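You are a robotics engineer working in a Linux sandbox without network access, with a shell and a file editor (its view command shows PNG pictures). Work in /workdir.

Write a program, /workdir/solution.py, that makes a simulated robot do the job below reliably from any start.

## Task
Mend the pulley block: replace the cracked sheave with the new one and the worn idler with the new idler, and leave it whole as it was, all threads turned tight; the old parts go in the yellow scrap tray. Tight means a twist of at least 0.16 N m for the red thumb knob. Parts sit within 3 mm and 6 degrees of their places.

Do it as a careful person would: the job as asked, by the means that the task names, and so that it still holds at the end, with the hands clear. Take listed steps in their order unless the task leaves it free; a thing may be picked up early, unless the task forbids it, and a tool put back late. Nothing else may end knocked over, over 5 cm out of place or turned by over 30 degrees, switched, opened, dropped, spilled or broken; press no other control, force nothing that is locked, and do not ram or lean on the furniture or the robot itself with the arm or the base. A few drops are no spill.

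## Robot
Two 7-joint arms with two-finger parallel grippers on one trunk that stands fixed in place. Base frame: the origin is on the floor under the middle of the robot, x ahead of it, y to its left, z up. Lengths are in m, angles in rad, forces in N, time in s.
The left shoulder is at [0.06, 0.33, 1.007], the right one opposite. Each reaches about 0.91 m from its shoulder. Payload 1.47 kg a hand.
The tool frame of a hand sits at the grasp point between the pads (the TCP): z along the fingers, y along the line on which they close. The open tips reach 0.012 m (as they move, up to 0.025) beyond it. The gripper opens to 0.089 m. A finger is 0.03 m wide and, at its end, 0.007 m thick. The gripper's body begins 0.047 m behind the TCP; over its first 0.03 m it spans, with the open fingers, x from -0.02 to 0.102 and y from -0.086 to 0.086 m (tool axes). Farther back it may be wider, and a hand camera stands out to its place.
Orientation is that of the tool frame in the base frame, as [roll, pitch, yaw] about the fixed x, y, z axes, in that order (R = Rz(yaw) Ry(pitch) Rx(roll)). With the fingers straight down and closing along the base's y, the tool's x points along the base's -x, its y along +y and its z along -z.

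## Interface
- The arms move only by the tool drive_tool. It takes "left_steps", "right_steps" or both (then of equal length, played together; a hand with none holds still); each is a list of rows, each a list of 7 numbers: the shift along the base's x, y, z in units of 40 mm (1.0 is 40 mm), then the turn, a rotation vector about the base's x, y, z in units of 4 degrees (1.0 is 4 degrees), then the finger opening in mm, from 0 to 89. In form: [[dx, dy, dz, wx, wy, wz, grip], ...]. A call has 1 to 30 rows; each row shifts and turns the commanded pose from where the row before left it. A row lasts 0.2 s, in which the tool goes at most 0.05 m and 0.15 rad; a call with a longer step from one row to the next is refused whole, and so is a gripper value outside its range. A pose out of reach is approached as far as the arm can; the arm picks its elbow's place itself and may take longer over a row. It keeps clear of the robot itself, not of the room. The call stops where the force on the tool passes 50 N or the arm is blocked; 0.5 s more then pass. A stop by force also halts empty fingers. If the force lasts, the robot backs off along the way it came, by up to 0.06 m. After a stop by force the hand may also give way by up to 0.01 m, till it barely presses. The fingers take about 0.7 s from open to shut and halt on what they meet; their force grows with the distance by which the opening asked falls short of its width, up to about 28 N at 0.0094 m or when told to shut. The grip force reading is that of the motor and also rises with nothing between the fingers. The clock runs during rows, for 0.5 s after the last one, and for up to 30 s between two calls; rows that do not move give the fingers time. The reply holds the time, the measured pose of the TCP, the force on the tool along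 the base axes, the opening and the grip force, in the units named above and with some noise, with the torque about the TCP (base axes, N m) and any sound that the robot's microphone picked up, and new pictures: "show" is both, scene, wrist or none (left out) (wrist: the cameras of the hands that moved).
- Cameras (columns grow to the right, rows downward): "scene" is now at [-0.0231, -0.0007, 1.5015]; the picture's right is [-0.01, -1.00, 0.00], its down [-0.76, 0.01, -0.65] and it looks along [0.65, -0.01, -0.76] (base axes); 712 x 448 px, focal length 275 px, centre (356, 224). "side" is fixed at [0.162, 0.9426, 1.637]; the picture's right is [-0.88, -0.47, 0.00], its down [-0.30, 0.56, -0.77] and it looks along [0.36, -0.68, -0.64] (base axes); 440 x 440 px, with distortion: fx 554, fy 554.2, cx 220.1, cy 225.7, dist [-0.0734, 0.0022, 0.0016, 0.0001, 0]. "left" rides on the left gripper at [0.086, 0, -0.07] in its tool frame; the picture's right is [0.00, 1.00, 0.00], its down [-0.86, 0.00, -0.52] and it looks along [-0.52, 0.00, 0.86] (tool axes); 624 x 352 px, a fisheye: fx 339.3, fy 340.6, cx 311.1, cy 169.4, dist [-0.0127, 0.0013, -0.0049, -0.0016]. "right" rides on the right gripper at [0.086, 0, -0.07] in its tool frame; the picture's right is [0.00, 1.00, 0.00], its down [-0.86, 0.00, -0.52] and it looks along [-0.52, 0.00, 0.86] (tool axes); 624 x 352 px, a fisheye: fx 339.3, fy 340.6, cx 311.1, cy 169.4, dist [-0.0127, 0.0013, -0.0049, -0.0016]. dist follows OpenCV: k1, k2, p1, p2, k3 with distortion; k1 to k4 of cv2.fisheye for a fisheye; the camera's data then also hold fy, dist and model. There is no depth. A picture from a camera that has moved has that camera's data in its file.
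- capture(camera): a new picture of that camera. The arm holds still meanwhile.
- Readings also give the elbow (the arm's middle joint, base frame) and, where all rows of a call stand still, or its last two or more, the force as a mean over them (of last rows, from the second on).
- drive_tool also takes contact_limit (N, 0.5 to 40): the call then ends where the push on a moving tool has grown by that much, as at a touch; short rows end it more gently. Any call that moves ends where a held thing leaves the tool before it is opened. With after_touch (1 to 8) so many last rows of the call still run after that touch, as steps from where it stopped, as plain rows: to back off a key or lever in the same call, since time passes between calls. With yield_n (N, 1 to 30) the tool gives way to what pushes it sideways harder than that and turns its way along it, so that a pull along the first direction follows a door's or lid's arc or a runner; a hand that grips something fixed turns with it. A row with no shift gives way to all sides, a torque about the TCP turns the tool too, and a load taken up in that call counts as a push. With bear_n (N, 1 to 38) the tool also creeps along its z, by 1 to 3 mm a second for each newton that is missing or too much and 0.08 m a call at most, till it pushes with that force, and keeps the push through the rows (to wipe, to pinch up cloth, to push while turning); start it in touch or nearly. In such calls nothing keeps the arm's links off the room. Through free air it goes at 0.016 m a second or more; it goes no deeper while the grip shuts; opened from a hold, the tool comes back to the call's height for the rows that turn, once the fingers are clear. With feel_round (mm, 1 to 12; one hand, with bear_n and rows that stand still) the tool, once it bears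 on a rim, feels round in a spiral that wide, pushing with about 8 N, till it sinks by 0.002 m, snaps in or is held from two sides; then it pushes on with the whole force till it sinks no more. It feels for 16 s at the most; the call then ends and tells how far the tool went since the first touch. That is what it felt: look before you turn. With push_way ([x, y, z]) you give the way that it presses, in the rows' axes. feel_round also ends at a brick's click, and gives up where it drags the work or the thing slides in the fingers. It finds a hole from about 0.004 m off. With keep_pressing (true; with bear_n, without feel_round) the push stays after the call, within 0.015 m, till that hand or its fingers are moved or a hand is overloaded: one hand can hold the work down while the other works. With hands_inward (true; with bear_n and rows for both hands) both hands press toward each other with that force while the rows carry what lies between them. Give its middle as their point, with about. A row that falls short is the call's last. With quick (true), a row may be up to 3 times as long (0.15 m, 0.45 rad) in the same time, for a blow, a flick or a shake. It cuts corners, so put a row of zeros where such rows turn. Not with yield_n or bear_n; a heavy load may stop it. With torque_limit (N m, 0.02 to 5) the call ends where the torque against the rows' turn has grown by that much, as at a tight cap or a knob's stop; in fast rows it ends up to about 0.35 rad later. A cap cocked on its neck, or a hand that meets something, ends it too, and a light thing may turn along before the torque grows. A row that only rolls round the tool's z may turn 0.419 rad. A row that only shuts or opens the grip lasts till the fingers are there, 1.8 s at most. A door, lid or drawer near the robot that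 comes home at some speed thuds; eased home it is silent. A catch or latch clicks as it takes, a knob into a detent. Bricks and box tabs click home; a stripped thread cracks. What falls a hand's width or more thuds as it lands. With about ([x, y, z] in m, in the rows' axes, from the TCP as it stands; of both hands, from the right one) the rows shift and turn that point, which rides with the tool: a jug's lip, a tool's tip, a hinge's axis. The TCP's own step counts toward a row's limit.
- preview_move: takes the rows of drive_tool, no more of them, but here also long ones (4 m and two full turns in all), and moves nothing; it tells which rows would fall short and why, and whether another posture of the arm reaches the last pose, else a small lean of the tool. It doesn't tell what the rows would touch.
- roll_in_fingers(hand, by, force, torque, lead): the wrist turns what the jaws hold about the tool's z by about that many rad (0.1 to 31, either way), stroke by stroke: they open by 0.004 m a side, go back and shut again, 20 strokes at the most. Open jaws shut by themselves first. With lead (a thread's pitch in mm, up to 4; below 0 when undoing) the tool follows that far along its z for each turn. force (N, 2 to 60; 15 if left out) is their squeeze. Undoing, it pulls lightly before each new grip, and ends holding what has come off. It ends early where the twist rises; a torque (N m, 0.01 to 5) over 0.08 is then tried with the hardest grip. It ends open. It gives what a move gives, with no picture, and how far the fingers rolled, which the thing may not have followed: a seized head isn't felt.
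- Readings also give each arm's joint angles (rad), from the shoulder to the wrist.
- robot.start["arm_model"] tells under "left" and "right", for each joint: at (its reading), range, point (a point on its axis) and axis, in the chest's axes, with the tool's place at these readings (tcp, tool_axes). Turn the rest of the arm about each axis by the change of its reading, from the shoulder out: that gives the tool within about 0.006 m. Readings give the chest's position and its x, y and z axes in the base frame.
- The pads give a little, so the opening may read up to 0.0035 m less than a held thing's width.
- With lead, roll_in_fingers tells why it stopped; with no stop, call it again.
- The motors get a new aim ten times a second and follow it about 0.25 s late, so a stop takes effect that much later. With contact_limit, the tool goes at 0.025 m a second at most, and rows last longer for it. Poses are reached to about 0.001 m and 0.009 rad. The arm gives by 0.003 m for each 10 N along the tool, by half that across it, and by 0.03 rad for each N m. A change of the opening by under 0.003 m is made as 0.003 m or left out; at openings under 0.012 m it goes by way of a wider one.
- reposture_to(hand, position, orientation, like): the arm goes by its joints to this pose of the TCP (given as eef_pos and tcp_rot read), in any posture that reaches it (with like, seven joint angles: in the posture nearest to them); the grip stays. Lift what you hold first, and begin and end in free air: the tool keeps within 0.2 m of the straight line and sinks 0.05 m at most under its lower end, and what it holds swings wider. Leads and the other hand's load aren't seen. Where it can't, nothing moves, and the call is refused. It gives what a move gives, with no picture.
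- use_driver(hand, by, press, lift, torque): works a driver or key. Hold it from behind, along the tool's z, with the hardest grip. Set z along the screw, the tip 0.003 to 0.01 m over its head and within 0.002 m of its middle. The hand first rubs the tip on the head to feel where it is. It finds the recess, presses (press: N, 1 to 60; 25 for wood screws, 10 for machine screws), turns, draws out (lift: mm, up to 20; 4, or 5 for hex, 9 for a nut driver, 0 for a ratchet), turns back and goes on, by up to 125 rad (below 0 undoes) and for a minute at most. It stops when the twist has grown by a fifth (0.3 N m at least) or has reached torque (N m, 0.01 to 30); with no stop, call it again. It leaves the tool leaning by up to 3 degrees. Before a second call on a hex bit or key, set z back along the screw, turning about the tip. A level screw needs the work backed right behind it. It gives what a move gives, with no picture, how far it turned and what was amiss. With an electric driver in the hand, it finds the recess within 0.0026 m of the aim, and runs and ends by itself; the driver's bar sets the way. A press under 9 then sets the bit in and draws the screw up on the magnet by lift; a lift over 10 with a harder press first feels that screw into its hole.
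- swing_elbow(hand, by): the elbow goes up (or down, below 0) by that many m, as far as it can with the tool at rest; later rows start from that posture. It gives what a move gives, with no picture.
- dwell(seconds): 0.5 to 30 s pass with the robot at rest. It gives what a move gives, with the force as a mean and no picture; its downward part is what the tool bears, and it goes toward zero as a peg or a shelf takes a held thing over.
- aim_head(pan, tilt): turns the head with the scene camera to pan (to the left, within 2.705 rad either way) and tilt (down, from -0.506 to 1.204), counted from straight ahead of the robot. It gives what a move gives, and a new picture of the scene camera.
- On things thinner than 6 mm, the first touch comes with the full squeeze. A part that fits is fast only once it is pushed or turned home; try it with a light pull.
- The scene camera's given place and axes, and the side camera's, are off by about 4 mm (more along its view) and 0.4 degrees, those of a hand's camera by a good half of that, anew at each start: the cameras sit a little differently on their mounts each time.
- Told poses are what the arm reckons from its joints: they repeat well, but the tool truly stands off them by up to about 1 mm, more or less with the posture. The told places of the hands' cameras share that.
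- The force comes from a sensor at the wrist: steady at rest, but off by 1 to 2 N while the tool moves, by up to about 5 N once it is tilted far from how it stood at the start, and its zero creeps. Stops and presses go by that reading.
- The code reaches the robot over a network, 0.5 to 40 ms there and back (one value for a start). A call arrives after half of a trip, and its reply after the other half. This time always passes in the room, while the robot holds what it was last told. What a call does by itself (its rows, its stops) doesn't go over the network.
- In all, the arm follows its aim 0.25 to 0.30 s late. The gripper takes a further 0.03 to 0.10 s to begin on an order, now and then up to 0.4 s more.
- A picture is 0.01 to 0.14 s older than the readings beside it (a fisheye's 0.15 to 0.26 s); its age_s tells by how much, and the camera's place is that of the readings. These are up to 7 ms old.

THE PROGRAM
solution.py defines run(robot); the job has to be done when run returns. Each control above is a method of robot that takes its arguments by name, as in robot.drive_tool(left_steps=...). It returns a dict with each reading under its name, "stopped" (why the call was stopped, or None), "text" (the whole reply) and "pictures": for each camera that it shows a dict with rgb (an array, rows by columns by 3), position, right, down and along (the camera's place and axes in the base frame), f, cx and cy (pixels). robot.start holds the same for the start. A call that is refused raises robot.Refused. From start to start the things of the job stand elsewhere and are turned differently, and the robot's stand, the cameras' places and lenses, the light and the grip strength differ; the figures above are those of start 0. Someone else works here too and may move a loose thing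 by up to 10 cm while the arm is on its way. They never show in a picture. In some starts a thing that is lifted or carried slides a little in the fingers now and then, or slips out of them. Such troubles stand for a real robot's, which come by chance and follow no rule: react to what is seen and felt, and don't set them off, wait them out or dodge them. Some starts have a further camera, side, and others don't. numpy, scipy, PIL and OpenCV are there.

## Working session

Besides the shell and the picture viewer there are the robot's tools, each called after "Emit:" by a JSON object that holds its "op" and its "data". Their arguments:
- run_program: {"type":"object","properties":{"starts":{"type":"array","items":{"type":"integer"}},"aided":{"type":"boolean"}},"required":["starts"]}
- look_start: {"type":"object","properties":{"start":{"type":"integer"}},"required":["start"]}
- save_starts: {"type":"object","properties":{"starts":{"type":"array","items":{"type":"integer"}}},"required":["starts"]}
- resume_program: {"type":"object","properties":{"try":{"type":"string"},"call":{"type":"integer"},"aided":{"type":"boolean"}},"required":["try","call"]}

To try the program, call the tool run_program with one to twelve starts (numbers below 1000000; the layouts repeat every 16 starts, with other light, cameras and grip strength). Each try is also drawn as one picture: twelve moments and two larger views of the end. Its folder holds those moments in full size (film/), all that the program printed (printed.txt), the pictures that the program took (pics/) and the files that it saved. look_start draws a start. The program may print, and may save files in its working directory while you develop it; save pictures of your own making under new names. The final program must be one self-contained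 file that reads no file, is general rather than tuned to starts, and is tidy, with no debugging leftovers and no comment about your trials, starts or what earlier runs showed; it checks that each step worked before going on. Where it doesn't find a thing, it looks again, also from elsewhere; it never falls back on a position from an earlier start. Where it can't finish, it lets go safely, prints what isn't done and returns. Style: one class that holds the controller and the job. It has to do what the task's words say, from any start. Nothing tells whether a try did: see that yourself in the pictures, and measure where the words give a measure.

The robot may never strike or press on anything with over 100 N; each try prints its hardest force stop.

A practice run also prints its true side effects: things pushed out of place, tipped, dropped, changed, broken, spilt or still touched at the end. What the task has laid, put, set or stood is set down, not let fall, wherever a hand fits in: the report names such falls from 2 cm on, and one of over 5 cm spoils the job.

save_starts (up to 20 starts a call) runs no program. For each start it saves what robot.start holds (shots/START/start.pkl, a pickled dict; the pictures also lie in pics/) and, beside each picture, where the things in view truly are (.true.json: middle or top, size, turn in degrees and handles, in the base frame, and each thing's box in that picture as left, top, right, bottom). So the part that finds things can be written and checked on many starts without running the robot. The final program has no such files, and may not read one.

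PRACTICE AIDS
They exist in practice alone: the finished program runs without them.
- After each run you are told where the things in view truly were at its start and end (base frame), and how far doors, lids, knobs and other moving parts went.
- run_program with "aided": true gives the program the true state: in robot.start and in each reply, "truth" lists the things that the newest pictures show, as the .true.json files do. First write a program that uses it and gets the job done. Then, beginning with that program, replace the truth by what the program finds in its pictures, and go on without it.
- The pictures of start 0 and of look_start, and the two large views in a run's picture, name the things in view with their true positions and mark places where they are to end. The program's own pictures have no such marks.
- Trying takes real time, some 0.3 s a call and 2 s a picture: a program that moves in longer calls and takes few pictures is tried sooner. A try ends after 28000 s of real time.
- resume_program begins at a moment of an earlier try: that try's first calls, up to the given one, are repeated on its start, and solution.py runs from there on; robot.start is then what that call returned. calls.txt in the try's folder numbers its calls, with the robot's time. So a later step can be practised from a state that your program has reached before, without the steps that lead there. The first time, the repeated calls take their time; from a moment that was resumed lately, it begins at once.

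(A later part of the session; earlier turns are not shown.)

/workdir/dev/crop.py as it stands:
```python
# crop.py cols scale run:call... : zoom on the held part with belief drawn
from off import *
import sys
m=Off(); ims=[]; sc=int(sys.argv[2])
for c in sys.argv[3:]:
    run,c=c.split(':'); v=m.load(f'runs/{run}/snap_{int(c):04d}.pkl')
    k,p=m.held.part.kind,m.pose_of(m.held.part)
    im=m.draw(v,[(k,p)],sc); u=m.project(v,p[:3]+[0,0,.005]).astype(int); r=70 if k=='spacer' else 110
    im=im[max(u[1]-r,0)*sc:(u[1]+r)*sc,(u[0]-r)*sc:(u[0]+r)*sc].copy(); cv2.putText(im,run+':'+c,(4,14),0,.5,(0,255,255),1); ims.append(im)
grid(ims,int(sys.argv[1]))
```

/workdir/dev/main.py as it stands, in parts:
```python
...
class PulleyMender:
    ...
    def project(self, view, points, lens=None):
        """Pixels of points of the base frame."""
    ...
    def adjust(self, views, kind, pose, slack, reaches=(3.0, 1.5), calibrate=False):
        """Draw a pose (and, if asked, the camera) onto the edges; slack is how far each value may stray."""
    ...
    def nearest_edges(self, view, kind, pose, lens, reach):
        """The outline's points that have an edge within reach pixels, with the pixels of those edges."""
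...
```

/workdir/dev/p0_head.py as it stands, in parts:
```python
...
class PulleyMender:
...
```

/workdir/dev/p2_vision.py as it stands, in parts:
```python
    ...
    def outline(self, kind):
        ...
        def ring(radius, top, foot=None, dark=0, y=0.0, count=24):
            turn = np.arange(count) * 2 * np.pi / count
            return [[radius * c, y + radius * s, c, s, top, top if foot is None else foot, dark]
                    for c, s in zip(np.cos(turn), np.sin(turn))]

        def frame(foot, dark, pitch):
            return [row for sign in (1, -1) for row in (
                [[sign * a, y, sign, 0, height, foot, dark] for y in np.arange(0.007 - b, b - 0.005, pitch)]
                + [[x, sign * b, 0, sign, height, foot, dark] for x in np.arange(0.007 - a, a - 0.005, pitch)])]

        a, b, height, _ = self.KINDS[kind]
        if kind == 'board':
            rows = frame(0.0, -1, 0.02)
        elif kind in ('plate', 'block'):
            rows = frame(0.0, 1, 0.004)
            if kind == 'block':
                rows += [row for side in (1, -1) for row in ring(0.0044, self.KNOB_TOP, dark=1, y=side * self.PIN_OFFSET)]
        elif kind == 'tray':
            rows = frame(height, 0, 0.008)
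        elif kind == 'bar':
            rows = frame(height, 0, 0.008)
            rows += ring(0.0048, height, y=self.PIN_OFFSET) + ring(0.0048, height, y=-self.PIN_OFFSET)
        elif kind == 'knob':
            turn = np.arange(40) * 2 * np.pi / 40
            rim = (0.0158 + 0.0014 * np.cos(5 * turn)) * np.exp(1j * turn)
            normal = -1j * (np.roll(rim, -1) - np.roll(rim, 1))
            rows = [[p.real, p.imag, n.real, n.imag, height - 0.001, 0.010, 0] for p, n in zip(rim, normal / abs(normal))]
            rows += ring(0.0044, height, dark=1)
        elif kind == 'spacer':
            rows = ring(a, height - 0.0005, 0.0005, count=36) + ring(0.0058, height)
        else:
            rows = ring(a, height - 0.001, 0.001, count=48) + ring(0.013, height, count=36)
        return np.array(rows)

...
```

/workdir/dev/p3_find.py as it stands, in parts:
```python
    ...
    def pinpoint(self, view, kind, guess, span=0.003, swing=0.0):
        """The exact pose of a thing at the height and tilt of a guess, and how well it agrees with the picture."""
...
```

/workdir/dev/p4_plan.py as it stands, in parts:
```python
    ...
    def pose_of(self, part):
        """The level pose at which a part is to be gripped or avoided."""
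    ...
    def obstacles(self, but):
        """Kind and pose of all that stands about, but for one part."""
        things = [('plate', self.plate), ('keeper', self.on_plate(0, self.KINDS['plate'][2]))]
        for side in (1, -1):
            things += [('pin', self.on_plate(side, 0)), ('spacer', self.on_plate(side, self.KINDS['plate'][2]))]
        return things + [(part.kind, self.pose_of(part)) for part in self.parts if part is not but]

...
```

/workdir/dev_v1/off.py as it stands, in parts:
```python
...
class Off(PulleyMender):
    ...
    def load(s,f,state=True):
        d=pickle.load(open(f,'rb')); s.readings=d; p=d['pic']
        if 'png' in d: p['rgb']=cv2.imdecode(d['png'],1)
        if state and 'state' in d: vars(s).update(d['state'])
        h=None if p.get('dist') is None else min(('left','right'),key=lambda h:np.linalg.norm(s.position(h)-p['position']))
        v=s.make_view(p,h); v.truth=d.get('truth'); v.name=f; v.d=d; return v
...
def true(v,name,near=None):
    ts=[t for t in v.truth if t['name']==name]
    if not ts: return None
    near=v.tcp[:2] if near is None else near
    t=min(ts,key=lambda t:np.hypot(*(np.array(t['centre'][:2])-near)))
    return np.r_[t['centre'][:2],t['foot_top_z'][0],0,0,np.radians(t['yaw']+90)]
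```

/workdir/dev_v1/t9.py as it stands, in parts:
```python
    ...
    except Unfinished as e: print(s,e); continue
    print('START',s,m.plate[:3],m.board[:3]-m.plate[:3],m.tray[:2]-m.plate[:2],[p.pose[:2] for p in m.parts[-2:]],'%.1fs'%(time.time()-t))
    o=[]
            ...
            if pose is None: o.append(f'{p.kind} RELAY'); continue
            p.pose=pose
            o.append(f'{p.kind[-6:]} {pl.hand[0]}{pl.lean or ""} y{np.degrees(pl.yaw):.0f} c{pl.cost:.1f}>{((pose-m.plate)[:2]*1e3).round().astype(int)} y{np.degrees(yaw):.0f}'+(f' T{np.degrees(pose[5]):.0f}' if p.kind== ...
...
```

```bash
cd /workdir && nproc && sed -i 's/m.tray\[:2\]/m.tray.pose[:2]/; s/m.parts\[-2:\]/m.parts[-3:-1]/; s/            p.pose=pose/            p.pose=pose; p.spot=m.own_axes(m.tray.pose,pose)/' dev/t9.py && python dev/t9.py 1 6 | cut -c1-900
```

```text
2
START 1 [0.53 0.07 0.77] [ 0.03 -0.    0.  ] [-0.02 -0.26] [array([0.55, 0.25]), array([0.44, 0.23])] 0.5s
   knob l y54 c0.7>[112  29] y50 | knob l y54 c0.6>[112 -51] y60 | bar l y90 c0.6>[112 169] y90 T-0 | spacer l y60 c0.8>[-38 229] y30 | spacer l y60 c0.9>[  72 -141] y30 |  idler l y60 c0.6>[ -15 -234] y70 | sheave r y-60 c0.9>[ -15 -296] y-80 |  idler l y30 c0.7>[  0 -47] y80 | sheave l y60 c0.7>[ 0 47] y260 | spacer l y30 c0.9>[ 0 47] y260 | spacer l y30 c1.1>[  0 -47] y80 | bar l y90 c0.8>[0 0] y90 T-0 | knob l y54 c0.8>[ 0 47] y260 | knob l y90 c0.8>[  0 -47] y80
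START 6 [0.67 0.12 0.78] [ 0.03 -0.    0.  ] [-0.06 -0.27] [array([0.61, 0.47]), array([0.63, 0.29])] 0.5s
   knob l y54 c0.9>[ 57 159] y50 | knob l y54 c0.7>[ -50 -140] y50 | bar l y90 c0.7>[ 43 249] y180 T90 | spacer l y60 c0.9>[ 13 309] y30 | spacer l y60 c1.0>[-94 -50] y30 |  idler l0.1 y60 c1.4>[ -92 -271] y160 | sheave l0.3 y60 c2.2>[ -30 -271] y170 |  idler l y30 c0.6>[  0 -47] y80 | sheave l y30 c0.7>[ 0 47] y260 | spacer l y30 c1.1>[ 0 47] y260 | spacer l y30 c0.9>[  0 -47] y80 | bar l y180 c0.9>[0 0] y90 T-0 | knob l y54 c0.8>[ 0 47] y260 | knob l y54 c0.7>[  0 -47] y80
```

Emit:
{"op": "run_program", "data": {"starts": [1,3,6,15], "aided": true}}

```text
start 1: the program ran to its end; ended at 436 s after 277 calls; force stops 0; side effects: none; picture: runs/012_start1/film.png
truly, at the start (base frame, m): new sheave middle [0.549, 0.248, 0.781], turned -125.0 degrees; new idler middle [0.437, 0.234, 0.781], turned 47.0 degrees; cable keeper middle [0.52, 0.07, 0.806], turned -90.0 degrees; cover bar middle [0.52, 0.07, 0.83], turned -90.0 degrees; red thumb knob middle [0.52, 0.117, 0.845], turned -90.0 degrees; red thumb knob middle [0.52, 0.023, 0.845], turned -90.0 degrees; cracked sheave middle [0.52, 0.117, 0.806], turned -90.0 degrees; worn idler middle [0.52, 0.023, 0.806], turned -90.0 degrees; scrap top [0.51, -0.19, 0.776], turned -90.0 degrees; yellow scrap tray middle [0.51, -0.19, 0.784], turned -90.0 degrees; pulley bracket middle [0.52, 0.07, 0.809], turned -90.0 degrees; pulley board middle [0.55, 0.07, 0.766], turned -90.0 degrees
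truly, at the end (base frame, m): brass spacer middle [0.482, 0.301, 0.777], turned -83.0 degrees; new sheave middle [0.549, 0.248, 0.781], turned -125.0 degrees; brass spacer middle [0.52, 0.023, 0.791], turned -90.0 degrees; brass spacer middle [0.622, -0.04, 0.777], turned -89.0 degrees; new idler middle [0.437, 0.234, 0.781], turned 47.0 degrees; cable keeper middle [0.52, 0.07, 0.806], turned -90.0 degrees; cover bar middle [0.633, 0.252, 0.776], turned -90.0 degrees; red thumb knob middle [0.633, 0.111, 0.782], turned 54.0 degrees; red thumb knob middle [0.632, 0.031, 0.782], turned 47.0 degrees; cracked sheave middle [0.51, -0.221, 0.785], turned -87.0 degrees; worn idler middle [0.51, -0.16, 0.785], turned -70.0 degrees; scrap top [0.51, -0.19, 0.776], turned -90.0 degrees; yellow scrap tray middle [0.51, -0.19, 0.784], turned -90.0 degrees
truly, parts that move: check scale tare button slides from 0 (shut) to 2 (open) mm: -0 at the start, -0 to -0 on the way, -0 at the end
Stopped: no hand can get at the new idler. Not done: knob, knob, bar, spacer, spacer, new sheave, new idler.

start 3: the program ran to its end; ended at 908 s after 615 calls; force stops 0; side effects: none; picture: runs/012_start3/film.png
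truly, at the start (base frame, m): new sheave middle [0.721, 0.175, 0.781], turned 103.0 degrees; new idler middle [0.722, 0.067, 0.781], turned 113.0 degrees; cable keeper middle [0.67, -0.08, 0.806], turned -90.0 degrees; cover bar middle [0.67, -0.08, 0.83], turned -90.0 degrees; red thumb knob middle [0.67, -0.033, 0.845], turned -90.0 degrees; red thumb knob middle [0.67, -0.127, 0.845], turned -90.0 degrees; cracked sheave middle [0.67, -0.033, 0.806], turned -90.0 degrees; worn idler middle [0.67, -0.127, 0.806], turned -90.0 degrees; scrap top [0.66, -0.34, 0.776], turned -90.0 degrees; yellow scrap tray middle [0.66, -0.34, 0.784], turned -90.0 degrees; pulley bracket middle [0.67, -0.08, 0.809], turned -90.0 degrees; pulley board middle [0.7, -0.08, 0.766], turned -90.0 degrees
truly, at the end (base frame, m): brass spacer middle [0.67, -0.033, 0.791], turned -90.0 degrees; brass spacer middle [0.67, -0.033, 0.82], turned 102.0 degrees; new sheave middle [0.67, -0.033, 0.806], turned 113.0 degrees; brass spacer middle [0.671, -0.127, 0.82], turned 100.0 degrees; new idler middle [0.67, -0.127, 0.806], turned -6.0 degrees; cable keeper middle [0.67, -0.08, 0.806], turned -90.0 degrees; cover bar middle [0.671, -0.08, 0.83], turned -90.0 degrees; red thumb knob middle [0.67, -0.033, 0.845], turned -92.0 degrees; red thumb knob middle [0.67, -0.127, 0.845], turned -91.0 degrees; cracked sheave middle [0.66, -0.37, 0.785], turned -81.0 degrees; worn idler middle [0.658, -0.31, 0.785], turned -80.0 degrees; scrap top [0.66, -0.34, 0.776], turned -90.0 degrees
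The pulley block is mended.

start 6: the program ran to its end; ended at 912 s after 610 calls; force stops 0; side effects: none; picture: runs/012_start6/film.png
truly, at the start (base frame, m): new sheave middle [0.628, 0.481, 0.778], turned 136.0 degrees; new idler middle [0.641, 0.297, 0.781], turned 124.0 degrees; cable keeper middle [0.67, 0.12, 0.806], turned -90.0 degrees; cover bar middle [0.67, 0.12, 0.83], turned -90.0 degrees; red thumb knob middle [0.67, 0.167, 0.845], turned -90.0 degrees; red thumb knob middle [0.67, 0.073, 0.845], turned -90.0 degrees; cracked sheave middle [0.67, 0.167, 0.806], turned -90.0 degrees; worn idler middle [0.67, 0.073, 0.806], turned -90.0 degrees; scrap top [0.66, -0.14, 0.776], turned -90.0 degrees; pulley bracket middle [0.67, 0.12, 0.809], turned -90.0 degrees; yellow scrap tray middle [0.66, -0.14, 0.784], turned -90.0 degrees; pulley board middle [0.7, 0.12, 0.766], turned -90.0 degrees
truly, at the end (base frame, m): new sheave middle [0.67, 0.166, 0.806], turned -75.0 degrees; new idler middle [0.67, 0.072, 0.806], turned -26.0 degrees; cable keeper middle [0.67, 0.12, 0.806], turned -90.0 degrees; cover bar middle [0.67, 0.121, 0.83], turned -90.0 degrees; red thumb knob middle [0.67, 0.167, 0.845], turned 108.0 degrees; red thumb knob middle [0.67, 0.073, 0.845], turned 108.0 degrees; cracked sheave middle [0.661, -0.108, 0.785], turned -100.0 degrees; worn idler middle [0.659, -0.171, 0.785], turned -80.0 degrees; scrap top [0.66, -0.14, 0.776], turned -90.0 degrees
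truly, parts that move: check scale tare button slides from 0 (shut) to 2 (open) mm: -0 at the start, -0 to -0 on the way, -0 at the end
The pulley block is mended.

start 15: the program ran to its end; ended at 539 s after 379 calls; force stops 0; side effects: none; picture: runs/012_start15/film.png
truly, at the start (base frame, m): new sheave middle [0.543, 0.244, 0.781], turned 36.0 degrees; new idler middle [0.424, -0.044, 0.781], turned 98.0 degrees; cable keeper middle [0.52, -0.03, 0.806], turned -90.0 degrees; cover bar middle [0.52, -0.03, 0.83], turned -90.0 degrees; red thumb knob middle [0.52, 0.017, 0.845], turned -90.0 degrees; red thumb knob middle [0.52, -0.077, 0.845], turned -90.0 degrees; cracked sheave middle [0.52, 0.017, 0.806], turned -90.0 degrees; worn idler middle [0.52, -0.077, 0.806], turned -90.0 degrees; scrap top [0.51, -0.29, 0.776], turned -90.0 degrees; pulley bracket middle [0.52, -0.03, 0.809], turned -90.0 degrees; yellow scrap tray middle [0.51, -0.29, 0.784], turned -90.0 degrees; pulley board middle [0.55, -0.03, 0.766], turned -90.0 degrees
truly, at the end (base frame, m): brass spacer middle [0.52, 0.016, 0.82], turned -97.0 degrees; new sheave middle [0.52, 0.016, 0.806], turned 136.0 degrees; brass spacer middle [0.625, 0.039, 0.777], turned -98.0 degrees; new idler middle [0.519, -0.078, 0.806], turned 8.0 degrees; cable keeper middle [0.519, -0.03, 0.806], turned -90.0 degrees; cover bar middle [0.636, -0.18, 0.776], turned -90.0 degrees; red thumb knob middle [0.52, 0.13, 0.782], turned 48.0 degrees; red thumb knob middle [0.628, -0.04, 0.782], turned 31.0 degrees; cracked sheave middle [0.509, -0.321, 0.785], turned -90.0 degrees; worn idler middle [0.508, -0.26, 0.785], turned -70.0 degrees; scrap top [0.51, -0.29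, 0.776], turned -90.0 degrees; yellow scrap tray middle [0.51, -0.29, 0.784], turned -90.0 degrees
truly, parts that move: check scale tare button slides from 0 (shut) to 2 (open) mm: -0 at the start, -0 to -0 on the way, -0 at the end
Stopped: no hand can get at the spacer. Not done: knob, knob, bar, spacer.
```

```bash
cd /workdir; grep -v '^    #' runs/012_start1/log.txt | tail -22 | cut -c1-170; echo; grep -v '^    #' runs/012_start15/log.txt | tail -22 | cut -c1-170
```

```text
  lift_off right old sheave t403
  !! lift_off Slipped()
  !! pick Slipped()
  recover old sheave tray t406
  pick old sheave tray t408
  > plan_pick right lean 0.0 yaw -100 cost 0.64 direct True
  > locate knob at [633.  112.4 772.1] rpy[   0.     0.  2268.3] ERR [-0.   1.4  0.1] tyaw 144.0 tilt 0 score 0.86
  > locate knob None
  > follow_plate plate at [519.1  69.2 772.1] rpy[0.  0.  0.4] ERR [-0.9 -0.8  0.1] tyaw 0.0 tilt 0 score 0.83
  > close_in True
  lift_off right old sheave t417
  scrap old sheave t421
  > measure_slide old sheave at [ 508.6 -221.5  876.4] rpy[ 0.   0.  -0.3] ERR [-0.4 -0.5  0.4] tyaw 2.0 tilt 1 score 0.64 off [ 0.1 -0.  23.4]
  > locate tray at [ 509.7 -189.9  772.1] rpy[ 0.  0. -0.] ERR [-0.3  0.1  0.1] tyaw 0.0 tilt 0 score 0.80
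  release tray t431
  > set_down True
== transfer new idler pin t433
  pick new idler pin t433
  !! plan_pick Unfinished('no hand can get at the new idler')
  !! pick Unfinished('no hand can get at the new idler')
  !! transfer Unfinished('no hand can get at the new idler')
END t 435.6

  > close_in True
  > measure_grip spacer at [450.4 119.1 772.9] rpy[0.  0.  0.1] ERR [ 0.4 -0.9  0.9] tyaw -7.0 tilt 0 score 0.76 off [ 0.2 -0.  27.4]
  lift_off left spacer t496
  fit spacer t498
  > measure_slide spacer at [520.7  14.  872.8] rpy[0.  0.  0.2] ERR [ 0.7 -1.   0.8] tyaw -7.0 tilt 0 score 0.82 off [ 0.2 -0.  27.4]
  > follow_plate plate at [519.  -32.3 772.9] rpy[ 0.  0. -1.] ERR [ 0.  -2.3  0.9] tyaw 0.0 tilt 0 score 0.82
  > probe off 0.0+0.0j miss [ 0.2 -0.3] sunk None F [ 0.3  0.2 -0.6]
  lift_off left spacer t516
  > slide_home False
  > thread_on False
  > measure_slide spacer at [519.9  14.5 873.3] rpy[0.  0.  0.2] ERR [-0.1 -0.5  1.3] tyaw -7.0 tilt 1 score 0.88 off [ 0.2 -0.  27.4]
  > follow_plate plate at [518.9 -32.4 772.9] rpy[ 0.  0. -1.] ERR [-0.1 -2.4  0.9] tyaw 0.0 tilt 0 score 0.83
  > probe off 0.0+0.0j miss [0.2 0.4] sunk None F [ 0.3  0.2 -0.8]
  > slide_home True
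  > thread_on True
  release pin t534
== transfer spacer pin t536
  pick spacer pin t536
  !! plan_pick Unfinished('no hand can get at the spacer')
  !! pick Unfinished('no hand can get at the spacer')
  !! transfer Unfinished('no hand can get at the spacer')
END t 539.4
```

```bash
cd /workdir && grep -h "probe\|slide_home\|start_knob\|== \|!!\|unfold" runs/012_start3/log.txt | cut -c1-130 | tail -52
```

```text
  unfold right  t5
  > unfold [1.31, 0.15, -0.9, 1.78, 0.12, 1.27, -1.96]
  unfold left  t35
  > unfold [1.05, 0.12, -0.61, 1.78, 0.06, 1.27, -1.92]
== transfer knob board t52
== transfer knob board t168
== transfer bar board t275
== transfer spacer board t303
== transfer spacer board t324
== transfer old idler tray t342
== transfer old sheave tray t367
== transfer new idler pin t392
  > probe off 0.0+0.0j miss [-0.1  0.1] sunk None F [-0.1  0.2 -1. ]
  > slide_home True
== transfer new sheave pin t428
  unfold left  t436
  > unfold [1.17, 0.12, -0.73, 1.79, 0.08, 1.26, -0.77]
  > probe off 0.0+0.0j miss [ 0.8 -0.4] sunk None F [-0.2  0.2 -0.1]
  > slide_home True
== transfer spacer pin t476
  > probe off 0.0+0.0j miss [0.1 0.3] sunk None F [ 0.   0.1 -0.9]
  > slide_home True
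== transfer spacer pin t507
  > probe off 0.0+0.0j miss [0.1 0.9] sunk None F [ 0.1  0.2 -0.8]
  > slide_home True
== transfer bar pin t530
  > probe off 0.0+0.0j miss [-0.2 -0.5] sunk 6.2 F [-0.2 -0.6 -2. ]
  > probe off 0.0-1.2j miss [ 0.5 -1.7] sunk None F [ 0.  -0.2 -1.7]
  > slide_home True
== transfer knob pin t562
  > probe off 1.9+3.5j miss [2.4 3.4] sunk -0.4 F [ 0.1 -0.1 -0.6]
  > probe off 0.0+0.0j miss [0.1 0.2] sunk 4.3 F [ 0.7  0.1 -0.7]
  > start_knob True
== transfer knob pin t739
  > probe off 1.9+3.5j miss [1.7 3.5] sunk -0.4 F [-0.6  0.2 -0.4]
  > probe off 0.0+0.0j miss [ 0.  -1.2] sunk 4.6 F [-1.6 -2.1  0. ]
  > start_knob True
```

```bash
cd /workdir && cat > dev/state.py <<'E'
from off import *
import sys
m=Off(); fs=sorted(glob.glob(f'runs/{sys.argv[1]}/snap_*.pkl')); f=fs[-1] if len(sys.argv)<3 else f'runs/{sys.argv[1]}/snap_{int(sys.argv[2]):04d}.pkl'
m.load(f); print(f,'plate',m.plate[:3]*1e3,'board',m.board[:3]*1e3)
for p in m.parts: print(p.kind,p.where,p.sure,p.pose[:3]*1e3,np.degrees(p.pose[3:]))
E
python dev/state.py 012_start1; python dev/state.py 012_start15; grep -n "locate\|examine" runs/012_start1/log.txt | cut -c1-150 | grep -v "knob at\|tray at\|bar at" | head -30
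```

```text
runs/012_start1/snap_0271.pkl plate [519.11  69.2  772.1 ] board [546.89  70.5  772.1 ]
knob loose True [632.4  109.92 772.1 ] [   0.      0.   2267.91]
knob loose True [631.88  29.73 772.1 ] [   0.      0.   2261.43]
bar loose True [632.7  250.19 772.1 ] [ 0.    0.   -0.32]
spacer loose True [482.5  300.96 772.1 ] [ 0.    0.   -0.08]
spacer loose True [622.29 -39.21 772.1 ] [0.   0.   0.03]
old sheave hand False [519.23 115.8  876.4 ] [ 0.    0.   -0.19]
old idler tray True [ 509.11 -159.08  776.1 ] [ 0.    0.   20.15]
new sheave loose False [541.89 248.   772.1 ] [0. 0. 0.]
new idler loose False [427.96 251.57 760.1 ] [0. 0. 0.]
tray loose True [ 508.7 -190.1  772.1] [0.   0.   0.51]
runs/012_start15/snap_0363.pkl plate [519.03 -32.28 772.9 ] board [545.41 -31.09 772.9 ]
knob loose True [520.11 128.78 772.9 ] [   0.      0.   2333.88]
knob loose False [625.05 -28.67 786.9 ] [   0.      0.   2246.29]
bar loose False [ 638.89 -179.85  772.9 ] [0.   0.   1.85]
spacer hand True [450.05 119.16 772.9 ] [0.   0.   0.11]
spacer loose False [637.51  23.99 760.9 ] [0. 0. 0.]
old sheave tray True [ 508.96 -321.3   776.9 ] [0.   0.   0.74]
old idler tray True [ 508.03 -259.45  776.9 ] [ 0.    0.   20.56]
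new sheave pin True [519.86  15.52 797.81] [ 0.    0.   99.98]
new idler pin True [518.77 -75.44 797.9 ] [  0.    0.  -90.3]
tray loose True [ 508.78 -290.54  772.9 ] [0.   0.   0.91]
247:  > locate knob None
248:  > locate knob None
249:  > locate new sheave at [548.1 246.5 772.1] rpy[0. 0. 0.] ERR [-0.9 -1.5  0.1] tyaw -35.0 tilt 0 score 0.89
250:  > locate new idler at [434.3 231.6 772.1] rpy[0. 0. 0.] ERR [-2.7 -2.4  0.1] tyaw 137.0 tilt 0 score 0.87
270:  > locate new idler at [436.2 234.7 772.1] rpy[0. 0. 0.] ERR [-0.8  0.7  0.1] tyaw 137.0 tilt 0 score 0.88
288:  > locate new idler at [436.8 233.1 772.1] rpy[0. 0. 0.] ERR [-0.2 -0.9  0.1] tyaw 137.0 tilt 0 score 0.91
307:  > locate new idler at [428.  251.6 760.1] rpy[0. 0. 0.] ERR [ -9.   17.6 -11.9] tyaw 137.0 tilt 0 score 0.63
314:  > locate new idler at [428.  252.1 760.1] rpy[0. 0. 0.] ERR [ -9.   18.1 -11.9] tyaw 137.0 tilt 0 score 0.72
350:  > locate spacer at [623.4 -38.7 772.1] rpy[0. 0. 0.] ERR [1.4 1.3 0.1] tyaw 1.0 tilt 0 score 0.91
377:  > locate knob None
395:  > locate knob None
```

```bash
cd /workdir && grep -h "calibrate (" runs/012_start*/log.txt | cut -c1-230; sed -n '/fit spacer t498/,/lift_off left spacer t516/p' runs/012_start15/log.txt | cut -c1-190; grep "follow_plate" runs/012_start15/log.txt | cut -c17-120
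```

```text
  > calibrate ('plate at [519.8  69.3 772.1] rpy[0.  0.  0.1] ERR [-0.2 -0.7  0.1] tyaw 0.0 tilt 0', array([ -2.2,   0.7,  -3. ,   2.6,  10.7,  -3.4, -10.8,   2.7,  -3. ,  -0.2]))
  > calibrate ('plate at [519.   70.6 772.1] rpy[0.  0.  0.4] ERR [-1.   0.6  0.1] tyaw 0.0 tilt 0', array([ 0.1,  2.2,  1.1, -8.9,  2.9, -8.3, -9.4, -1.3,  1.6, 17.4]))
  > calibrate ('plate at [519.4 -29.3 772.9] rpy[0.  0.  0.6] ERR [-0.6  0.7  0.9] tyaw 0.0 tilt 0', array([ -0.4,  -0.2,  -0.6,  -9.8,   4.6,  -9.6,   8.3,  -1.2,   3.3, -27.9]))
  > calibrate ('plate at [520.3 -30.2 772.9] rpy[ 0.   0.  -0.6] ERR [ 0.3 -0.2  0.9] tyaw 0.0 tilt 0', array([  2.6,   2.5,  -5.1,   4.4,  -3.8,   7.1, -20.3,   1.2,  -1.4,  -6.6]))
  > calibrate ('plate at [669.9 -80.3 771.9] rpy[ 0.   0.  -0.2] ERR [-0.1 -0.3 -0.1] tyaw 0.0 tilt 0', array([ 0.9,  0.3, -2.3,  9.4,  5. ,  2.2, -4.6,  0.4, -2.7,  9.9]))
  > calibrate ('plate at [670.1 -80.6 771.9] rpy[0.  0.  0.4] ERR [ 0.1 -0.6 -0.1] tyaw 0.0 tilt 0', array([ -1.5,   2.3,   3. ,   2.5,  -2.9,  -4.9, -13.6,  -1.8,  -0.7,   8.6]))
  > calibrate ('plate at [669.9 119.8 772.2] rpy[ 0.  0. -0.] ERR [-0.1 -0.2  0.2] tyaw 0.0 tilt 0', array([ -0.1,   0.4,  -1. ,  -9.2,   3.3,  -0.1,  -9.8,   1.5,   1.2, -10.8]))
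  > calibrate ('plate at [670.4 120.1 772.2] rpy[ 0.  0. -1.] ERR [0.4 0.1 0.2] tyaw 0.0 tilt 0', array([ 1. , -1.6,  0.4, 14.3, -2.2, 16. , -3.1,  3.4, -4.7, 12.3]))
  fit spacer t498
    #342 t500 l n9 d[  70.1 -104.8   -0.3] w0 g0 -> [520.6  13.8 900.2] F [ 0.2  0.  -0.9] Tz -0.01 W20.1 J [ 1.5  0.6 -1.1  1.6] 
    #343 look left carry
  > measure_slide spacer at [520.7  14.  872.8] rpy[0.  0.  0.2] ERR [ 0.7 -1.   0.8] tyaw -7.0 tilt 0 score 0.82 off [ 0.2 -0.  27.4]
  > follow_plate plate at [519.  -32.3 772.9] rpy[ 0.  0. -1.] ERR [ 0.  -2.3  0.9] tyaw 0.0 tilt 0 score 0.82
    #344 t501 l n2 d[-0.7  0.8 -9.9] w0 g0 -> [519.6  14.9 891.2] F [ 0.3  0.  -0.9] Tz 0.0 W20.1 J [ 1.4  0.6 -1.   1.6] 
    #345 t502 l n3 d[  0.   0. -11.] w0 g0 con=3.0 -> [520.2  15.2 880. ] F [-0.1 -0.1 -0.8] Tz 0.0 W20.1 J [ 1.4  0.6 -1.   1.6] 
    #346 t503 l n1 d[0. 0. 1.] w0 g0 -> [520.1  15.6 880.7] F [-0.1  0.  -0.9] Tz -0.01 W20.1 J [ 1.4  0.6 -1.   1.6] 
    #347 t504 l n1 d[-0.2 -1.   0. ] w0 g0 -> [519.   14.2 880.5] F [ 0.   0.2 -0.6] Tz -0.01 W20.1 J [ 1.4  0.6 -1.   1.6] 
    #348 t504 l n1 d[0.9 0.4 0. ] w0 g0 -> [520.   14.5 880.5] F [ 0.   0.1 -0.9] Tz 0.0 W20.1 J [ 1.4  0.6 -1.   1.6] 
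    #349 t507 l n8 d[  0.    0.  -15.2] w0 g0 con=3.0 -> [520.1  14.3 865.6] F [ 0.3  0.2 -0.6] Tz 0.0 W20.1 J [ 1.4  0.6 -1.   1.6] 
  > probe off 0.0+0.0j miss [ 0.2 -0.3] sunk None F [ 0.3  0.2 -0.6]
    #350 t508 l n4 d[  0.    0.  -18.3] w0 g0 con=3.0 -> [520.5  14.3 852.4] F [ 0.4  0.  -0.5] Tz 0.0 W20.1 J [ 1.4  0.7 -1.   1.6] stopped in row 4 (left hand): the force on the tool chang
    #351 t509 l n1 d[0. 0. 0.] w0 g0 -> [520.4  14.2 852.4] F [ 0.2  0.1 -0.5] Tz 0.0 W20.1 J [ 1.4  0.7 -1.   1.6] 
    #352 t510 l n2 d[ 0.   0.  -5.1] w0 g0 con=4.0 -> [520.4  14.2 852.4] F [ 0.2 -0.1 -0.2] Tz 0.0 W20.1 J [ 1.4  0.7 -1.   1.6] stopped in row 2 (left hand): the force on the tool changed 
    #353 t511 l n1 d[-0. -0.  0.] w0 g0 -> [520.4  14.2 852.4] F [ 0.2  0.3 -0.4] Tz 0.0 W20.1 J [ 1.4  0.7 -1.   1.6] 
    #354 t512 l n2 d[ 0.   0.  -5.1] w0 g0 con=5.0 -> [520.4  14.4 852.3] F [ 0.   0.5 -0.5] Tz 0.0 W20.1 J [ 1.4  0.7 -1.   1.6] stopped in row 2 (left hand): the force on the tool changed 
    #355 t512 l n1 d[-0.1  0.1  0. ] w0 g0 -> [520.4  14.4 852.3] F [ 0.   0.5 -0.6] Tz 0.0 W20.1 J [ 1.4  0.7 -1.   1.6] 
    #356 t514 l n2 d[ 0.  0. -5.] w0 g0 con=6.0 -> [520.4  14.9 851.9] F [-0.4  1.3  0.6] Tz 0.0 W20.1 J [ 1.4  0.7 -1.   1.6] stopped in row 2 (left hand): the force on the tool changed by 
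    #357 t514 l n1 d[-0.2  0.3  0. ] w0 g0 -> [520.4  14.9 851.9] F [0.  1.9 0. ] Tz -0.01 W20.1 J [ 1.4  0.7 -1.   1.6] 
    #358 t515 l n1 d[ 0.   0.  -4.6] w0 g0 con=7.0 -> [520.1  15.4 851. ] F [-0.4  0.9  0.2] Tz -0.01 W20.1 J [ 1.4  0.7 -1.   1.6] stopped in row 1 (left hand): the force on the tool change
    #359 t516 l n1 d[-0.2  0.2  0. ] w0 g0 -> [520.2  15.3 851. ] F [-0.5  2.5 -0.1] Tz -0.01 W20.1 J [ 1.4  0.7 -1.   1.6] 
  lift_off left spacer t516
 plate at [519.9 -31.  772.9] rpy[ 0.   0.  -1.4] ERR [-0.1 -1.   0.9] tyaw 0.0 tilt 0 score 0.53
 plate at [519.2 -27.8 772.9] rpy[0.  0.  0.6] ERR [-0.8  2.2  0.9] tyaw 0.0 tilt 0 score 0.81
 plate at [519.  -30.1 772.9] rpy[0. 0. 0.] ERR [ 0.  -0.1  0.9] tyaw 0.0 tilt 0 score 0.78
 plate at [518.9 -28.7 772.9] rpy[0.  0.  0.2] ERR [-0.1  1.3  0.9] tyaw 0.0 tilt 0 score 0.93
 plate at [520.  -30.7 772.9] rpy[0.  0.  0.4] ERR [ 1.  -0.7  0.9] tyaw 0.0 tilt 0 score 0.88
 plate at [518.6 -29.3 772.9] rpy[0.  0.  0.4] ERR [-0.4  0.7  0.9] tyaw 0.0 tilt 0 score 0.95
 plate at [518.6 -29.5 772.9] rpy[0.  0.  0.4] ERR [-0.4  0.5  0.9] tyaw 0.0 tilt 0 score 0.95
 plate at [519.  -31.1 772.9] rpy[0. 0. 0.] ERR [-0.  -1.1  0.9] tyaw 0.0 tilt 0 score 0.81
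 plate at [518.6 -29.9 772.9] rpy[0.  0.  0.2] ERR [-0.4  0.1  0.9] tyaw 0.0 tilt 0 score 0.78
 plate at [519.  -32.5 772.9] rpy[ 0.   0.  -1.1] ERR [ 0.  -2.5  0.9] tyaw 0.0 tilt 0 score 0.54
 plate at [519.  -32.3 772.9] rpy[ 0.  0. -1.] ERR [ 0.  -2.3  0.9] tyaw 0.0 tilt 0 score 0.82
 plate at [518.9 -32.4 772.9] rpy[ 0.  0. -1.] ERR [-0.1 -2.4  0.9] tyaw 0.0 tilt 0 score 0.83
```

```bash
cd /workdir && cat > dev/t11.py <<'E'
# systematic bias of the plate's edges: extra shape parameters in the calibration
from off import *
m=Off(); sets=[]
for r in sorted(glob.glob('runs/012_start*')):
    by={}
    for f in sorted(glob.glob(r+'/snap_*.pkl'))[:14]:
        d=pickle.load(open(f,'rb'))
        if d['stack'][-1]=='calibrate': v=m.load(f); by.setdefault(v.hand,[]).append(v)
    last=sorted(glob.glob(r+'/snap_*.pkl'))[13]; m.load(last); lens={h:m.lens[h].copy() for h in m.lens}; plate=m.plate.copy()
    for h,vs in by.items():
        m.lens=lens; p=m.adjust(vs,'block',plate,[.005,.005,0,0,0,.03],(3.,2.,1.5),True)
        ms=[m.nearest_edges(v,'block',p,m.lens[h],1.5) for v in vs]
        sets.append((r[-7:],h,vs,ms,p,m.lens[h].copy()))
def res(x,S,shape):
    _,h,vs,ms,p,l=S; pose=p.copy(); pose[[0,1,2,5]]=x[:4]; out=[]
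    R=Rotation.from_euler('xyz',pose[3:]).as_matrix()
    for v,(loc,px,n) in zip(vs,ms):
        loc=loc.copy(); knob=loc[:,2]>.05; foot=loc[:,2]<.001; top=~knob&~foot
        ex=abs(abs(loc[:,0])-.055)<1e-6; ey=abs(abs(loc[:,1])-.1)<1e-6
        d=np.where(foot,shape[0],shape[1])*~knob
        loc[:,0]+=d*np.sign(loc[:,0])*ex; loc[:,1]+=d*np.sign(loc[:,1])*ey; loc[:,2]+=knob*shape[2]
        g=((m.project(v,loc@R.T+pose[:3],x[4:])-px)*n).sum(1); out.append(np.sign(g)*np.sqrt(np.log1p((g*4/1.5)**2)))
    return np.r_[np.concatenate(out),x[4:]/m.LENS_SLACK,(x[2]-p[2])/.0005]
for S in sets:
    x0=np.r_[S[4][[0,1,2,5]],S[5],0,0,0]
    r0=least_squares(lambda x:res(x,S,np.zeros(3)),x0[:-3],x_scale=1e-3)
    r=least_squares(lambda x:np.r_[res(x[:-3],S,x[-3:]),x[-3:]/.002],x0,x_scale=1e-3)
    print(S[0],S[1][0],'n',len(r.fun),'cost %.0f -> %.0f'%(r0.cost,r.cost),'foot,top,knobz',r.x[-3:]*1e3,'lens',np.round(r.x[4:-3]*1e3,1))
E
python dev/t11.py
```

```text
_start1 l n 680 cost 255 -> 195 foot,top,knobz [-0.86 -0.54 -0.88] lens [-2.4 -0.  -2.9  2.3 13.3 -6.6 -2.7  3.  -3.5 -7.5]
_start1 r n 752 cost 290 -> 218 foot,top,knobz [-0.82 -0.2   0.4 ] lens [ 0.5  2.5 -1.7 -6.4 -0.9 -7.4  9.8 -1.7  1.1 -1.8]
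start15 r n 744 cost 349 -> 279 foot,top,knobz [-0.97  0.08  1.12] lens [ 0.6  0.8 -0.5  4.  -3.3 -2.2  7.6 -2.5 -0.4 -0.5]
start15 l n 686 cost 266 -> 233 foot,top,knobz [-0.4   0.63  1.66] lens [  2.9   3.8  -7.8   1.7  -3.1   9.5 -13.9   2.    0.1 -15.8]
_start3 r n 813 cost 334 -> 199 foot,top,knobz [-1.02 -0.39 -0.01] lens [  0.5   0.2  -2.4   0.1   2.2   2.6   6.3  -1.2   0.2 -14.2]
_start3 l n 611 cost 212 -> 190 foot,top,knobz [-0.51  0.17  1.07] lens [ -1.6   3.2   1.9  -1.2   0.  -10.7  -9.7  -1.6   1.2   6.5]
_start6 l n 688 cost 254 -> 211 foot,top,knobz [-0.77 -0.22 -0.04] lens [ -0.2   0.1  -1.7  -5.5   4.4  -3.   -0.6   1.6  -0.4 -16.3]
_start6 r n 612 cost 277 -> 189 foot,top,knobz [-0.37 -1.   -2.74] lens [-0.4 -3.4  4.3  7.1  4.3  8.  -5.6  3.3 -4.   1.5]
```

```bash
cd /workdir && cat > dev/t12.py <<'E'
exec(open('dev/t11.py').read().split('def res')[0].replace('from off','import sys;sys.path.insert(0,"dev")\nfrom off'))
def res(x,S,shape):
    _,h,vs,ms,p,l=S; pose=p.copy(); pose[[0,1,2,5]]=x[:4]; out=[]
    R=Rotation.from_euler('xyz',pose[3:]).as_matrix()
    for v,(loc,px,n) in zip(vs,ms):
        loc=loc.copy(); knob=loc[:,2]>.05; foot=loc[:,2]<.001; top=~knob&~foot
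        ex=abs(abs(loc[:,0])-.055)<1e-6; ey=abs(abs(loc[:,1])-.1)<1e-6
        loc[:,0]+=shape[0]*np.sign(loc[:,0])*ex*~knob; loc[:,1]+=shape[1]*np.sign(loc[:,1])*ey*~knob; loc[:,2]+=knob*shape[2]+foot*shape[3]+top*shape[4]
        g=((m.project(v,loc@R.T+pose[:3],x[4:])-px)*n).sum(1); out.append(np.sign(g)*np.sqrt(np.log1p((g*4/1.5)**2)))
    return np.r_[np.concatenate(out),x[4:]/m.LENS_SLACK,(x[2]-p[2])/.0005]
x0=np.r_[np.concatenate([np.r_[S[4][[0,1,2,5]],S[5]] for S in sets]),np.zeros(5)]
r=least_squares(lambda x:np.r_[np.concatenate([res(x[14*i:14*i+14],S,x[-5:]) for i,S in enumerate(sets)]),x[-5:]/.003],x0,x_scale=1e-3,max_nfev=25)
print('cost',r.cost,'da db knobz footz topz',r.x[-5:]*1e3)
for i,S in enumerate(sets): print(S[0],S[1][0],np.round(r.x[14*i:14*i+3]*1e3,1),'%.2f'%np.degrees(r.x[14*i+3]),np.round(r.x[14*i+4:14*i+14]*1e3,1))
E
time python dev/t12.py
```

```text
cost 1687.3656382328395 da db knobz footz topz [-0.33 -0.36 -2.66  1.61 -2.58]
_start1 l [519.8  69.3 772.2] 0.20 [-2.3 -0.5 -1.7 -1.5 12.3 -4.8 -2.3  3.  -1.4 -3.2]
_start1 r [519.   70.4 772.2] 0.49 [ 0.1  0.9  1.9 -6.6  1.7 -8.6  3.6 -1.5  0.9  2.5]
start15 r [519.4 -29.6 772.8] 0.39 [ 0.  -1.3  4.4  5.4  1.9 -6.4 -0.8 -1.6 -1.3  3.7]
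start15 l [520.2 -30.1 772.6] -0.61 [  2.7   1.6  -4.7   2.7   1.7   7.5 -10.1   3.   -0.4  -5.7]
_start3 r [669.9 -80.3 771.8] -0.12 [ 0.5 -1.1  0.1  1.5  3.1  2.4  2.3 -0.8 -0.1 -7.4]
_start3 l [669.8 -80.4 771.9] 0.65 [-2.2  1.1  4.4 -1.3  2.1 -9.5 -2.9 -2.   0.3  5. ]
_start6 l [669.9 119.9 772.2] 0.10 [-0.1 -1.2  0.2 -5.6  6.  -1.3 -0.2  2.4 -0.2 -9.1]
_start6 r [669.3 120.5 772.4] -0.43 [-0.2 -3.2  4.2  2.9 -7.1  8.3 -2.1 -0.2 -2.4  1.5]
real	0m12.343s
user	0m17.306s
sys	0m0.464s
```

```bash
cd /workdir && python - <<'E'
def sub(f,a,b,n=1):
    s=open(f).read(); assert a in s,(f,a); open(f,'w').write(s.replace(a,b) if n==0 else s.replace(a,b,n))
f='dev/p2_vision.py'
sub(f,'''        def frame(foot, dark, pitch):
            return [row for sign in (1, -1) for row in (
                [[sign * a, y, sign, 0, height, foot, dark] for y in np.arange(0.007 - b, b - 0.005, pitch)]
                + [[x, sign * b, 0, sign, height, foot, dark] for x in np.arange(0.007 - a, a - 0.005, pitch)])]
''','''        def frame(foot, dark, pitch, rounding=0.0):
            levels, inset = [height - 0.6 * rounding, foot + 0.6 * rounding, dark], 0.1 * rounding
            return [row for sign in (1, -1) for row in (
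                [[sign * (a - inset), y, sign, 0, *levels] for y in np.arange(0.007 - b, b - 0.005, pitch)]
                + [[x, sign * (b - inset), 0, sign, *levels] for x in np.arange(0.007 - a, a - 0.005, pitch)])]
''')
sub(f,"rows = frame(0.0, 1, 0.004)","rows = frame(0.0, 1, 0.004, rounding=0.0035)")
E
cat > dev/t13.py <<'E'
# signed errors along the view direction, per kind and per feature group, with lenses calibrated anew
from off import *
import collections
TN={'knob':'red thumb knob','spacer':'brass spacer','bar':'cover bar','tray':'yellow scrap tray','old sheave':'cracked sheave','old idler':'worn idler'}
m=Off(); E=collections.defaultdict(list); full=PulleyMender.outline
for r in sorted(glob.glob('runs/012_start*')):
    fs=sorted(glob.glob(r+'/snap_*.pkl')); by={}
    for f in fs[:14]:
        d=pickle.load(open(f,'rb'))
        if d['stack'][-1]=='calibrate': v=m.load(f); by.setdefault(v.hand,[]).append(v)
    m.load(fs[13]); plate=m.plate.copy(); m.outline=lambda k:full(m,k)
    for h,vs in by.items():
        p=m.adjust(vs,'plate',plate,[.005,.005,0.0002,0,0,.03],(5.,3.,2.,1.5),True)
        print(r[-7:],h[0],np.round(m.lens[h]*1e3,1),'spread',np.std([m.adjust([v],'plate',p,[.002,.002,0,0,0,.02])[:2] for v in vs],0)*1e3)
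    lens=dict(m.lens)
    for f in fs[13:]:
        v=m.load(f); m.lens=lens
        if not v.hand: continue
        for part in m.parts:
            if part.where not in('loose','hand') or part.kind=='tray': continue
            g=m.pose_of(part); t=true(v,TN.get(part.kind,part.kind),g[:2])
            if t is None or np.linalg.norm(t[:2]-v.tcp[:2])>0.02 or abs(t[2]-0.772)>0.0005: continue
            t[2]=plate[2]; t[5]=g[5]; m.outline=lambda k:full(m,k)
            p,s=m.pinpoint(v,part.kind,t,0.003,0.63*(part.kind=='knob'))
            if s<0.5: continue
            ray=p[:3]-v.place; u=ray[:2]/np.linalg.norm(ray[:2]); slope=np.linalg.norm(ray[:2])/-ray[2]
            n={'knob':40,'spacer':36,'bar':-48}.get(part.kind,48); row=[(p-t)[:2]@u*1e3]
            for sl in (slice(0,n),slice(n,None)):
                m.outline=lambda k:full(m,k)[sl]; row.append((m.adjust([v],part.kind,p,[.003,.003,0,0,0,0],(3.,2.))-t)[:2]@u*1e3)
            E[part.kind.replace('new ','')[:6].replace('idler','sheave'),'grip' if part.where=='hand' else 'near' if slope>0.55 else 'far'].append(row+[s])
for k in sorted(E): print(k,len(E[k]),'all,outer,inner,score',np.mean(E[k],0),'sd',np.std(E[k],0))
E
PYTHONWARNINGS=ignore python dev/t13.py
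```

```text
_start1 l [ -3.2  -0.5  -1.4  -0.3   1.6   2.2  -2.4  -1.1  -2.1 -15.6] spread [0.08 0.12]
_start1 r [ -1.    0.4   0.4  -5.8   3.1 -14.6   7.1  -2.6  -0.3   8.7] spread [0.07 0.27]
start15 r [ -2.2  -0.8   2.8  -4.2   8.7 -10.1  10.8  -2.4   2.  -38.1] spread [0.15 0.75]
start15 l [  3.    1.6  -4.9   1.6   0.1   2.3  -9.9   2.5  -0.3 -10.1] spread [0.18 0.25]
_start3 r [  1.6  -0.8  -0.4   0.4  -1.6   4.3   4.   -0.8   0.  -17.3] spread [0.09 0.08]
_start3 l [-0.8  2.8  4.7 -2.1  3.6 -7.2 -4.3  0.9  2.7  3.3] spread [0.04 0.43]
_start6 l [ -0.5  -0.6   0.6  -4.   -2.1   3.8  -2.7  -0.4  -0.3 -10.5] spread [0.09 0.44]
_start6 r [ -0.1  -2.9   5.    1.  -11.1   9.4  -6.3  -1.3  -1.4   4. ] spread [0.06 0.33]
('bar', 'far') 2 all,outer,inner,score [-0.39 -1.15 -0.32  0.95] sd [0.16 0.04 0.17 0.01]
('bar', 'grip') 2 all,outer,inner,score [-0.71 -0.72 -0.75  0.84] sd [0.26 0.24 0.21 0.02]
('bar', 'near') 2 all,outer,inner,score [-0.65 -2.11 -0.64  0.88] sd [0.13 0.31 0.13 0.02]
('knob', 'far') 6 all,outer,inner,score [-0.62 -0.25 -0.83  0.89] sd [0.37 0.52 0.4  0.03]
('knob', 'grip') 4 all,outer,inner,score [-2.05 -1.78 -2.23  0.7 ] sd [0.32 0.31 0.4  0.05]
('knob', 'near') 4 all,outer,inner,score [-1.23 -0.92 -1.39  0.86] sd [0.28 0.29 0.43 0.02]
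('sheave', 'far') 21 all,outer,inner,score [-0.52 -0.42 -0.6   0.91] sd [0.49 0.37 0.68 0.03]
('sheave', 'grip') 6 all,outer,inner,score [-1.2  -0.94 -1.57  0.69] sd [0.56 0.46 0.69 0.02]
('sheave', 'near') 5 all,outer,inner,score [-1.12 -0.49 -1.21  0.86] sd [0.53 0.53 0.52 0.05]
('spacer', 'far') 9 all,outer,inner,score [-0.24 -0.29 -0.17  0.9 ] sd [0.57 0.57 0.65 0.03]
('spacer', 'grip') 6 all,outer,inner,score [-1.28 -1.14 -1.28  0.78] sd [0.26 0.12 0.27 0.05]
('spacer', 'near') 6 all,outer,inner,score [-0.9  -0.79 -0.94  0.9 ] sd [0.29 0.39 0.26 0.04]
```

```bash
cd /workdir && python - <<'E'
def sub(f,a,b,n=1):
    s=open(f).read(); assert a in s,(f,a); open(f,'w').write(s.replace(a,b) if n==0 else s.replace(a,b,n))
f='dev/p2_vision.py'
sub(f,'''        def frame(foot, dark, pitch, rounding=0.0):
            levels, inset = [height - 0.6 * rounding, foot + 0.6 * rounding, dark], 0.1 * rounding
            return [row for sign in (1, -1) for row in (
                [[sign * (a - inset), y, sign, 0, *levels] for y in np.arange(0.007 - b, b - 0.005, pitch)]
                + [[x, sign * (b - inset), 0, sign, *levels] for x in np.arange(0.007 - a, a - 0.005, pitch)])]
''','''        def frame(top, foot, dark, pitch, inset=0.0):
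            return [row for sign in (1, -1) for row in (
                [[sign * (a - inset), y, sign, 0, top, foot, dark] for y in np.arange(0.007 - b, b - 0.005, pitch)]
                + [[x, sign * (b - inset), 0, sign, top, foot, dark] for x in np.arange(0.007 - a, a - 0.005, pitch)])]
''')
sub(f,"rows = frame(0.0, 1, 0.004, rounding=0.0035)","rows = frame(height - 0.0033, 0.001, 1, 0.004, inset=0.00035)")
sub(f,"frame(0.0, -1, 0.02)","frame(height, 0.0, -1, 0.02)")
sub(f,"frame(height, 0, 0.008)","frame(height, height, 0, 0.008)",0)
sub(f,"""                rows += [row for side in (1, -1) for row in ring(0.0044, self.KNOB_TOP, dark=1, y=side * self.PIN_OFFSET)]
""","""                for side in (1, -1):
                    rows += ring(0.0044, self.KNOB_TOP - 0.001, dark=1, y=side * self.PIN_OFFSET)
""")
sub(f,"height - 0.001, 0.010, 0] for p, n","height - 0.0015, 0.0095, 0] for p, n")
sub(f,"rows += ring(0.0044, height, dark=1)","rows += ring(0.0044, height - 0.001, dark=1)")
sub('dev/t13.py',"(5.,3.,2.,1.5),True)","(5.,3.),True); p=m.adjust(vs,'block',p,[.005,.005,0.0002,0,0,.03],(3.,2.,1.5),True)")
E
PYTHONWARNINGS=ignore python dev/t13.py
```

```text
_start1 l [ -3.5  -0.1  -0.2  -5.9  -0.7   6.4  -1.6  -1.9   1.2 -20.1] spread [0.08 0.15]
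_start1 r [  0.6   3.2  -0.8 -17.3   1.7  -7.5  15.3  -1.    8.   11.9] spread [0.08 0.48]
start15 r [ -1.4  -0.9   2.9  -6.3   8.3  -8.2  15.6  -1.4   3.4 -45.6] spread [0.16 0.78]
start15 l [ 3.   3.6 -6.2 -8.9 -1.5  7.9 -1.9  2.6  6.4 -3.4] spread [0.11 0.63]
_start3 r [  1.1   0.8  -5.1   3.3   3.8   4.5  31.3   0.2   1.7 -53.4] spread [0.14 0.33]
_start3 l [-0.7  3.5  2.1  0.4 -2.7 -5.8  7.4 -0.8  3.6  1.2] spread [0.11 0.41]
_start6 l [  0.3   1.7  -0.8 -23.2  -6.6   7.5   6.8  -0.2  10.1  -4.7] spread [0.11 0.31]
_start6 r [  0.4  -2.7   3.3   5.1 -14.8   9.1   9.1  -1.9  -1.7 -13.2] spread [0.1  0.27]
('bar', 'far') 2 all,outer,inner,score [-0.27 -2.05 -0.22  0.93] sd [0.38 0.03 0.32 0.  ]
('bar', 'grip') 2 all,outer,inner,score [0.29 0.28 0.29 0.82] sd [0.5  0.52 0.49 0.06]
('bar', 'near') 2 all,outer,inner,score [ 0.16 -0.43  0.14  0.84] sd [0.51 1.1  0.49 0.04]
('knob', 'far') 6 all,outer,inner,score [-0.07  0.08 -0.17  0.89] sd [0.4  0.48 0.41 0.03]
('knob', 'grip') 4 all,outer,inner,score [0.37 0.15 0.42 0.73] sd [0.38 0.28 0.36 0.02]
('knob', 'near') 4 all,outer,inner,score [0.24 0.2  0.25 0.88] sd [0.4  0.33 0.48 0.02]
('sheave', 'far') 21 all,outer,inner,score [-0.6  -0.46 -0.64  0.9 ] sd [0.56 0.48 0.69 0.04]
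('sheave', 'grip') 6 all,outer,inner,score [-0.52 -0.11 -0.6   0.73] sd [0.75 0.84 0.79 0.04]
('sheave', 'near') 5 all,outer,inner,score [-0.64 -0.04 -0.62  0.86] sd [0.32 0.45 0.28 0.04]
('spacer', 'far') 9 all,outer,inner,score [-0.22 -0.29 -0.08  0.9 ] sd [0.49 0.52 0.59 0.03]
('spacer', 'grip') 6 all,outer,inner,score [ 0.03 -0.04  0.02  0.78] sd [0.2  0.13 0.22 0.05]
('spacer', 'near') 6 all,outer,inner,score [ 0.02  0.05 -0.04  0.9 ] sd [0.33 0.42 0.27 0.04]
```

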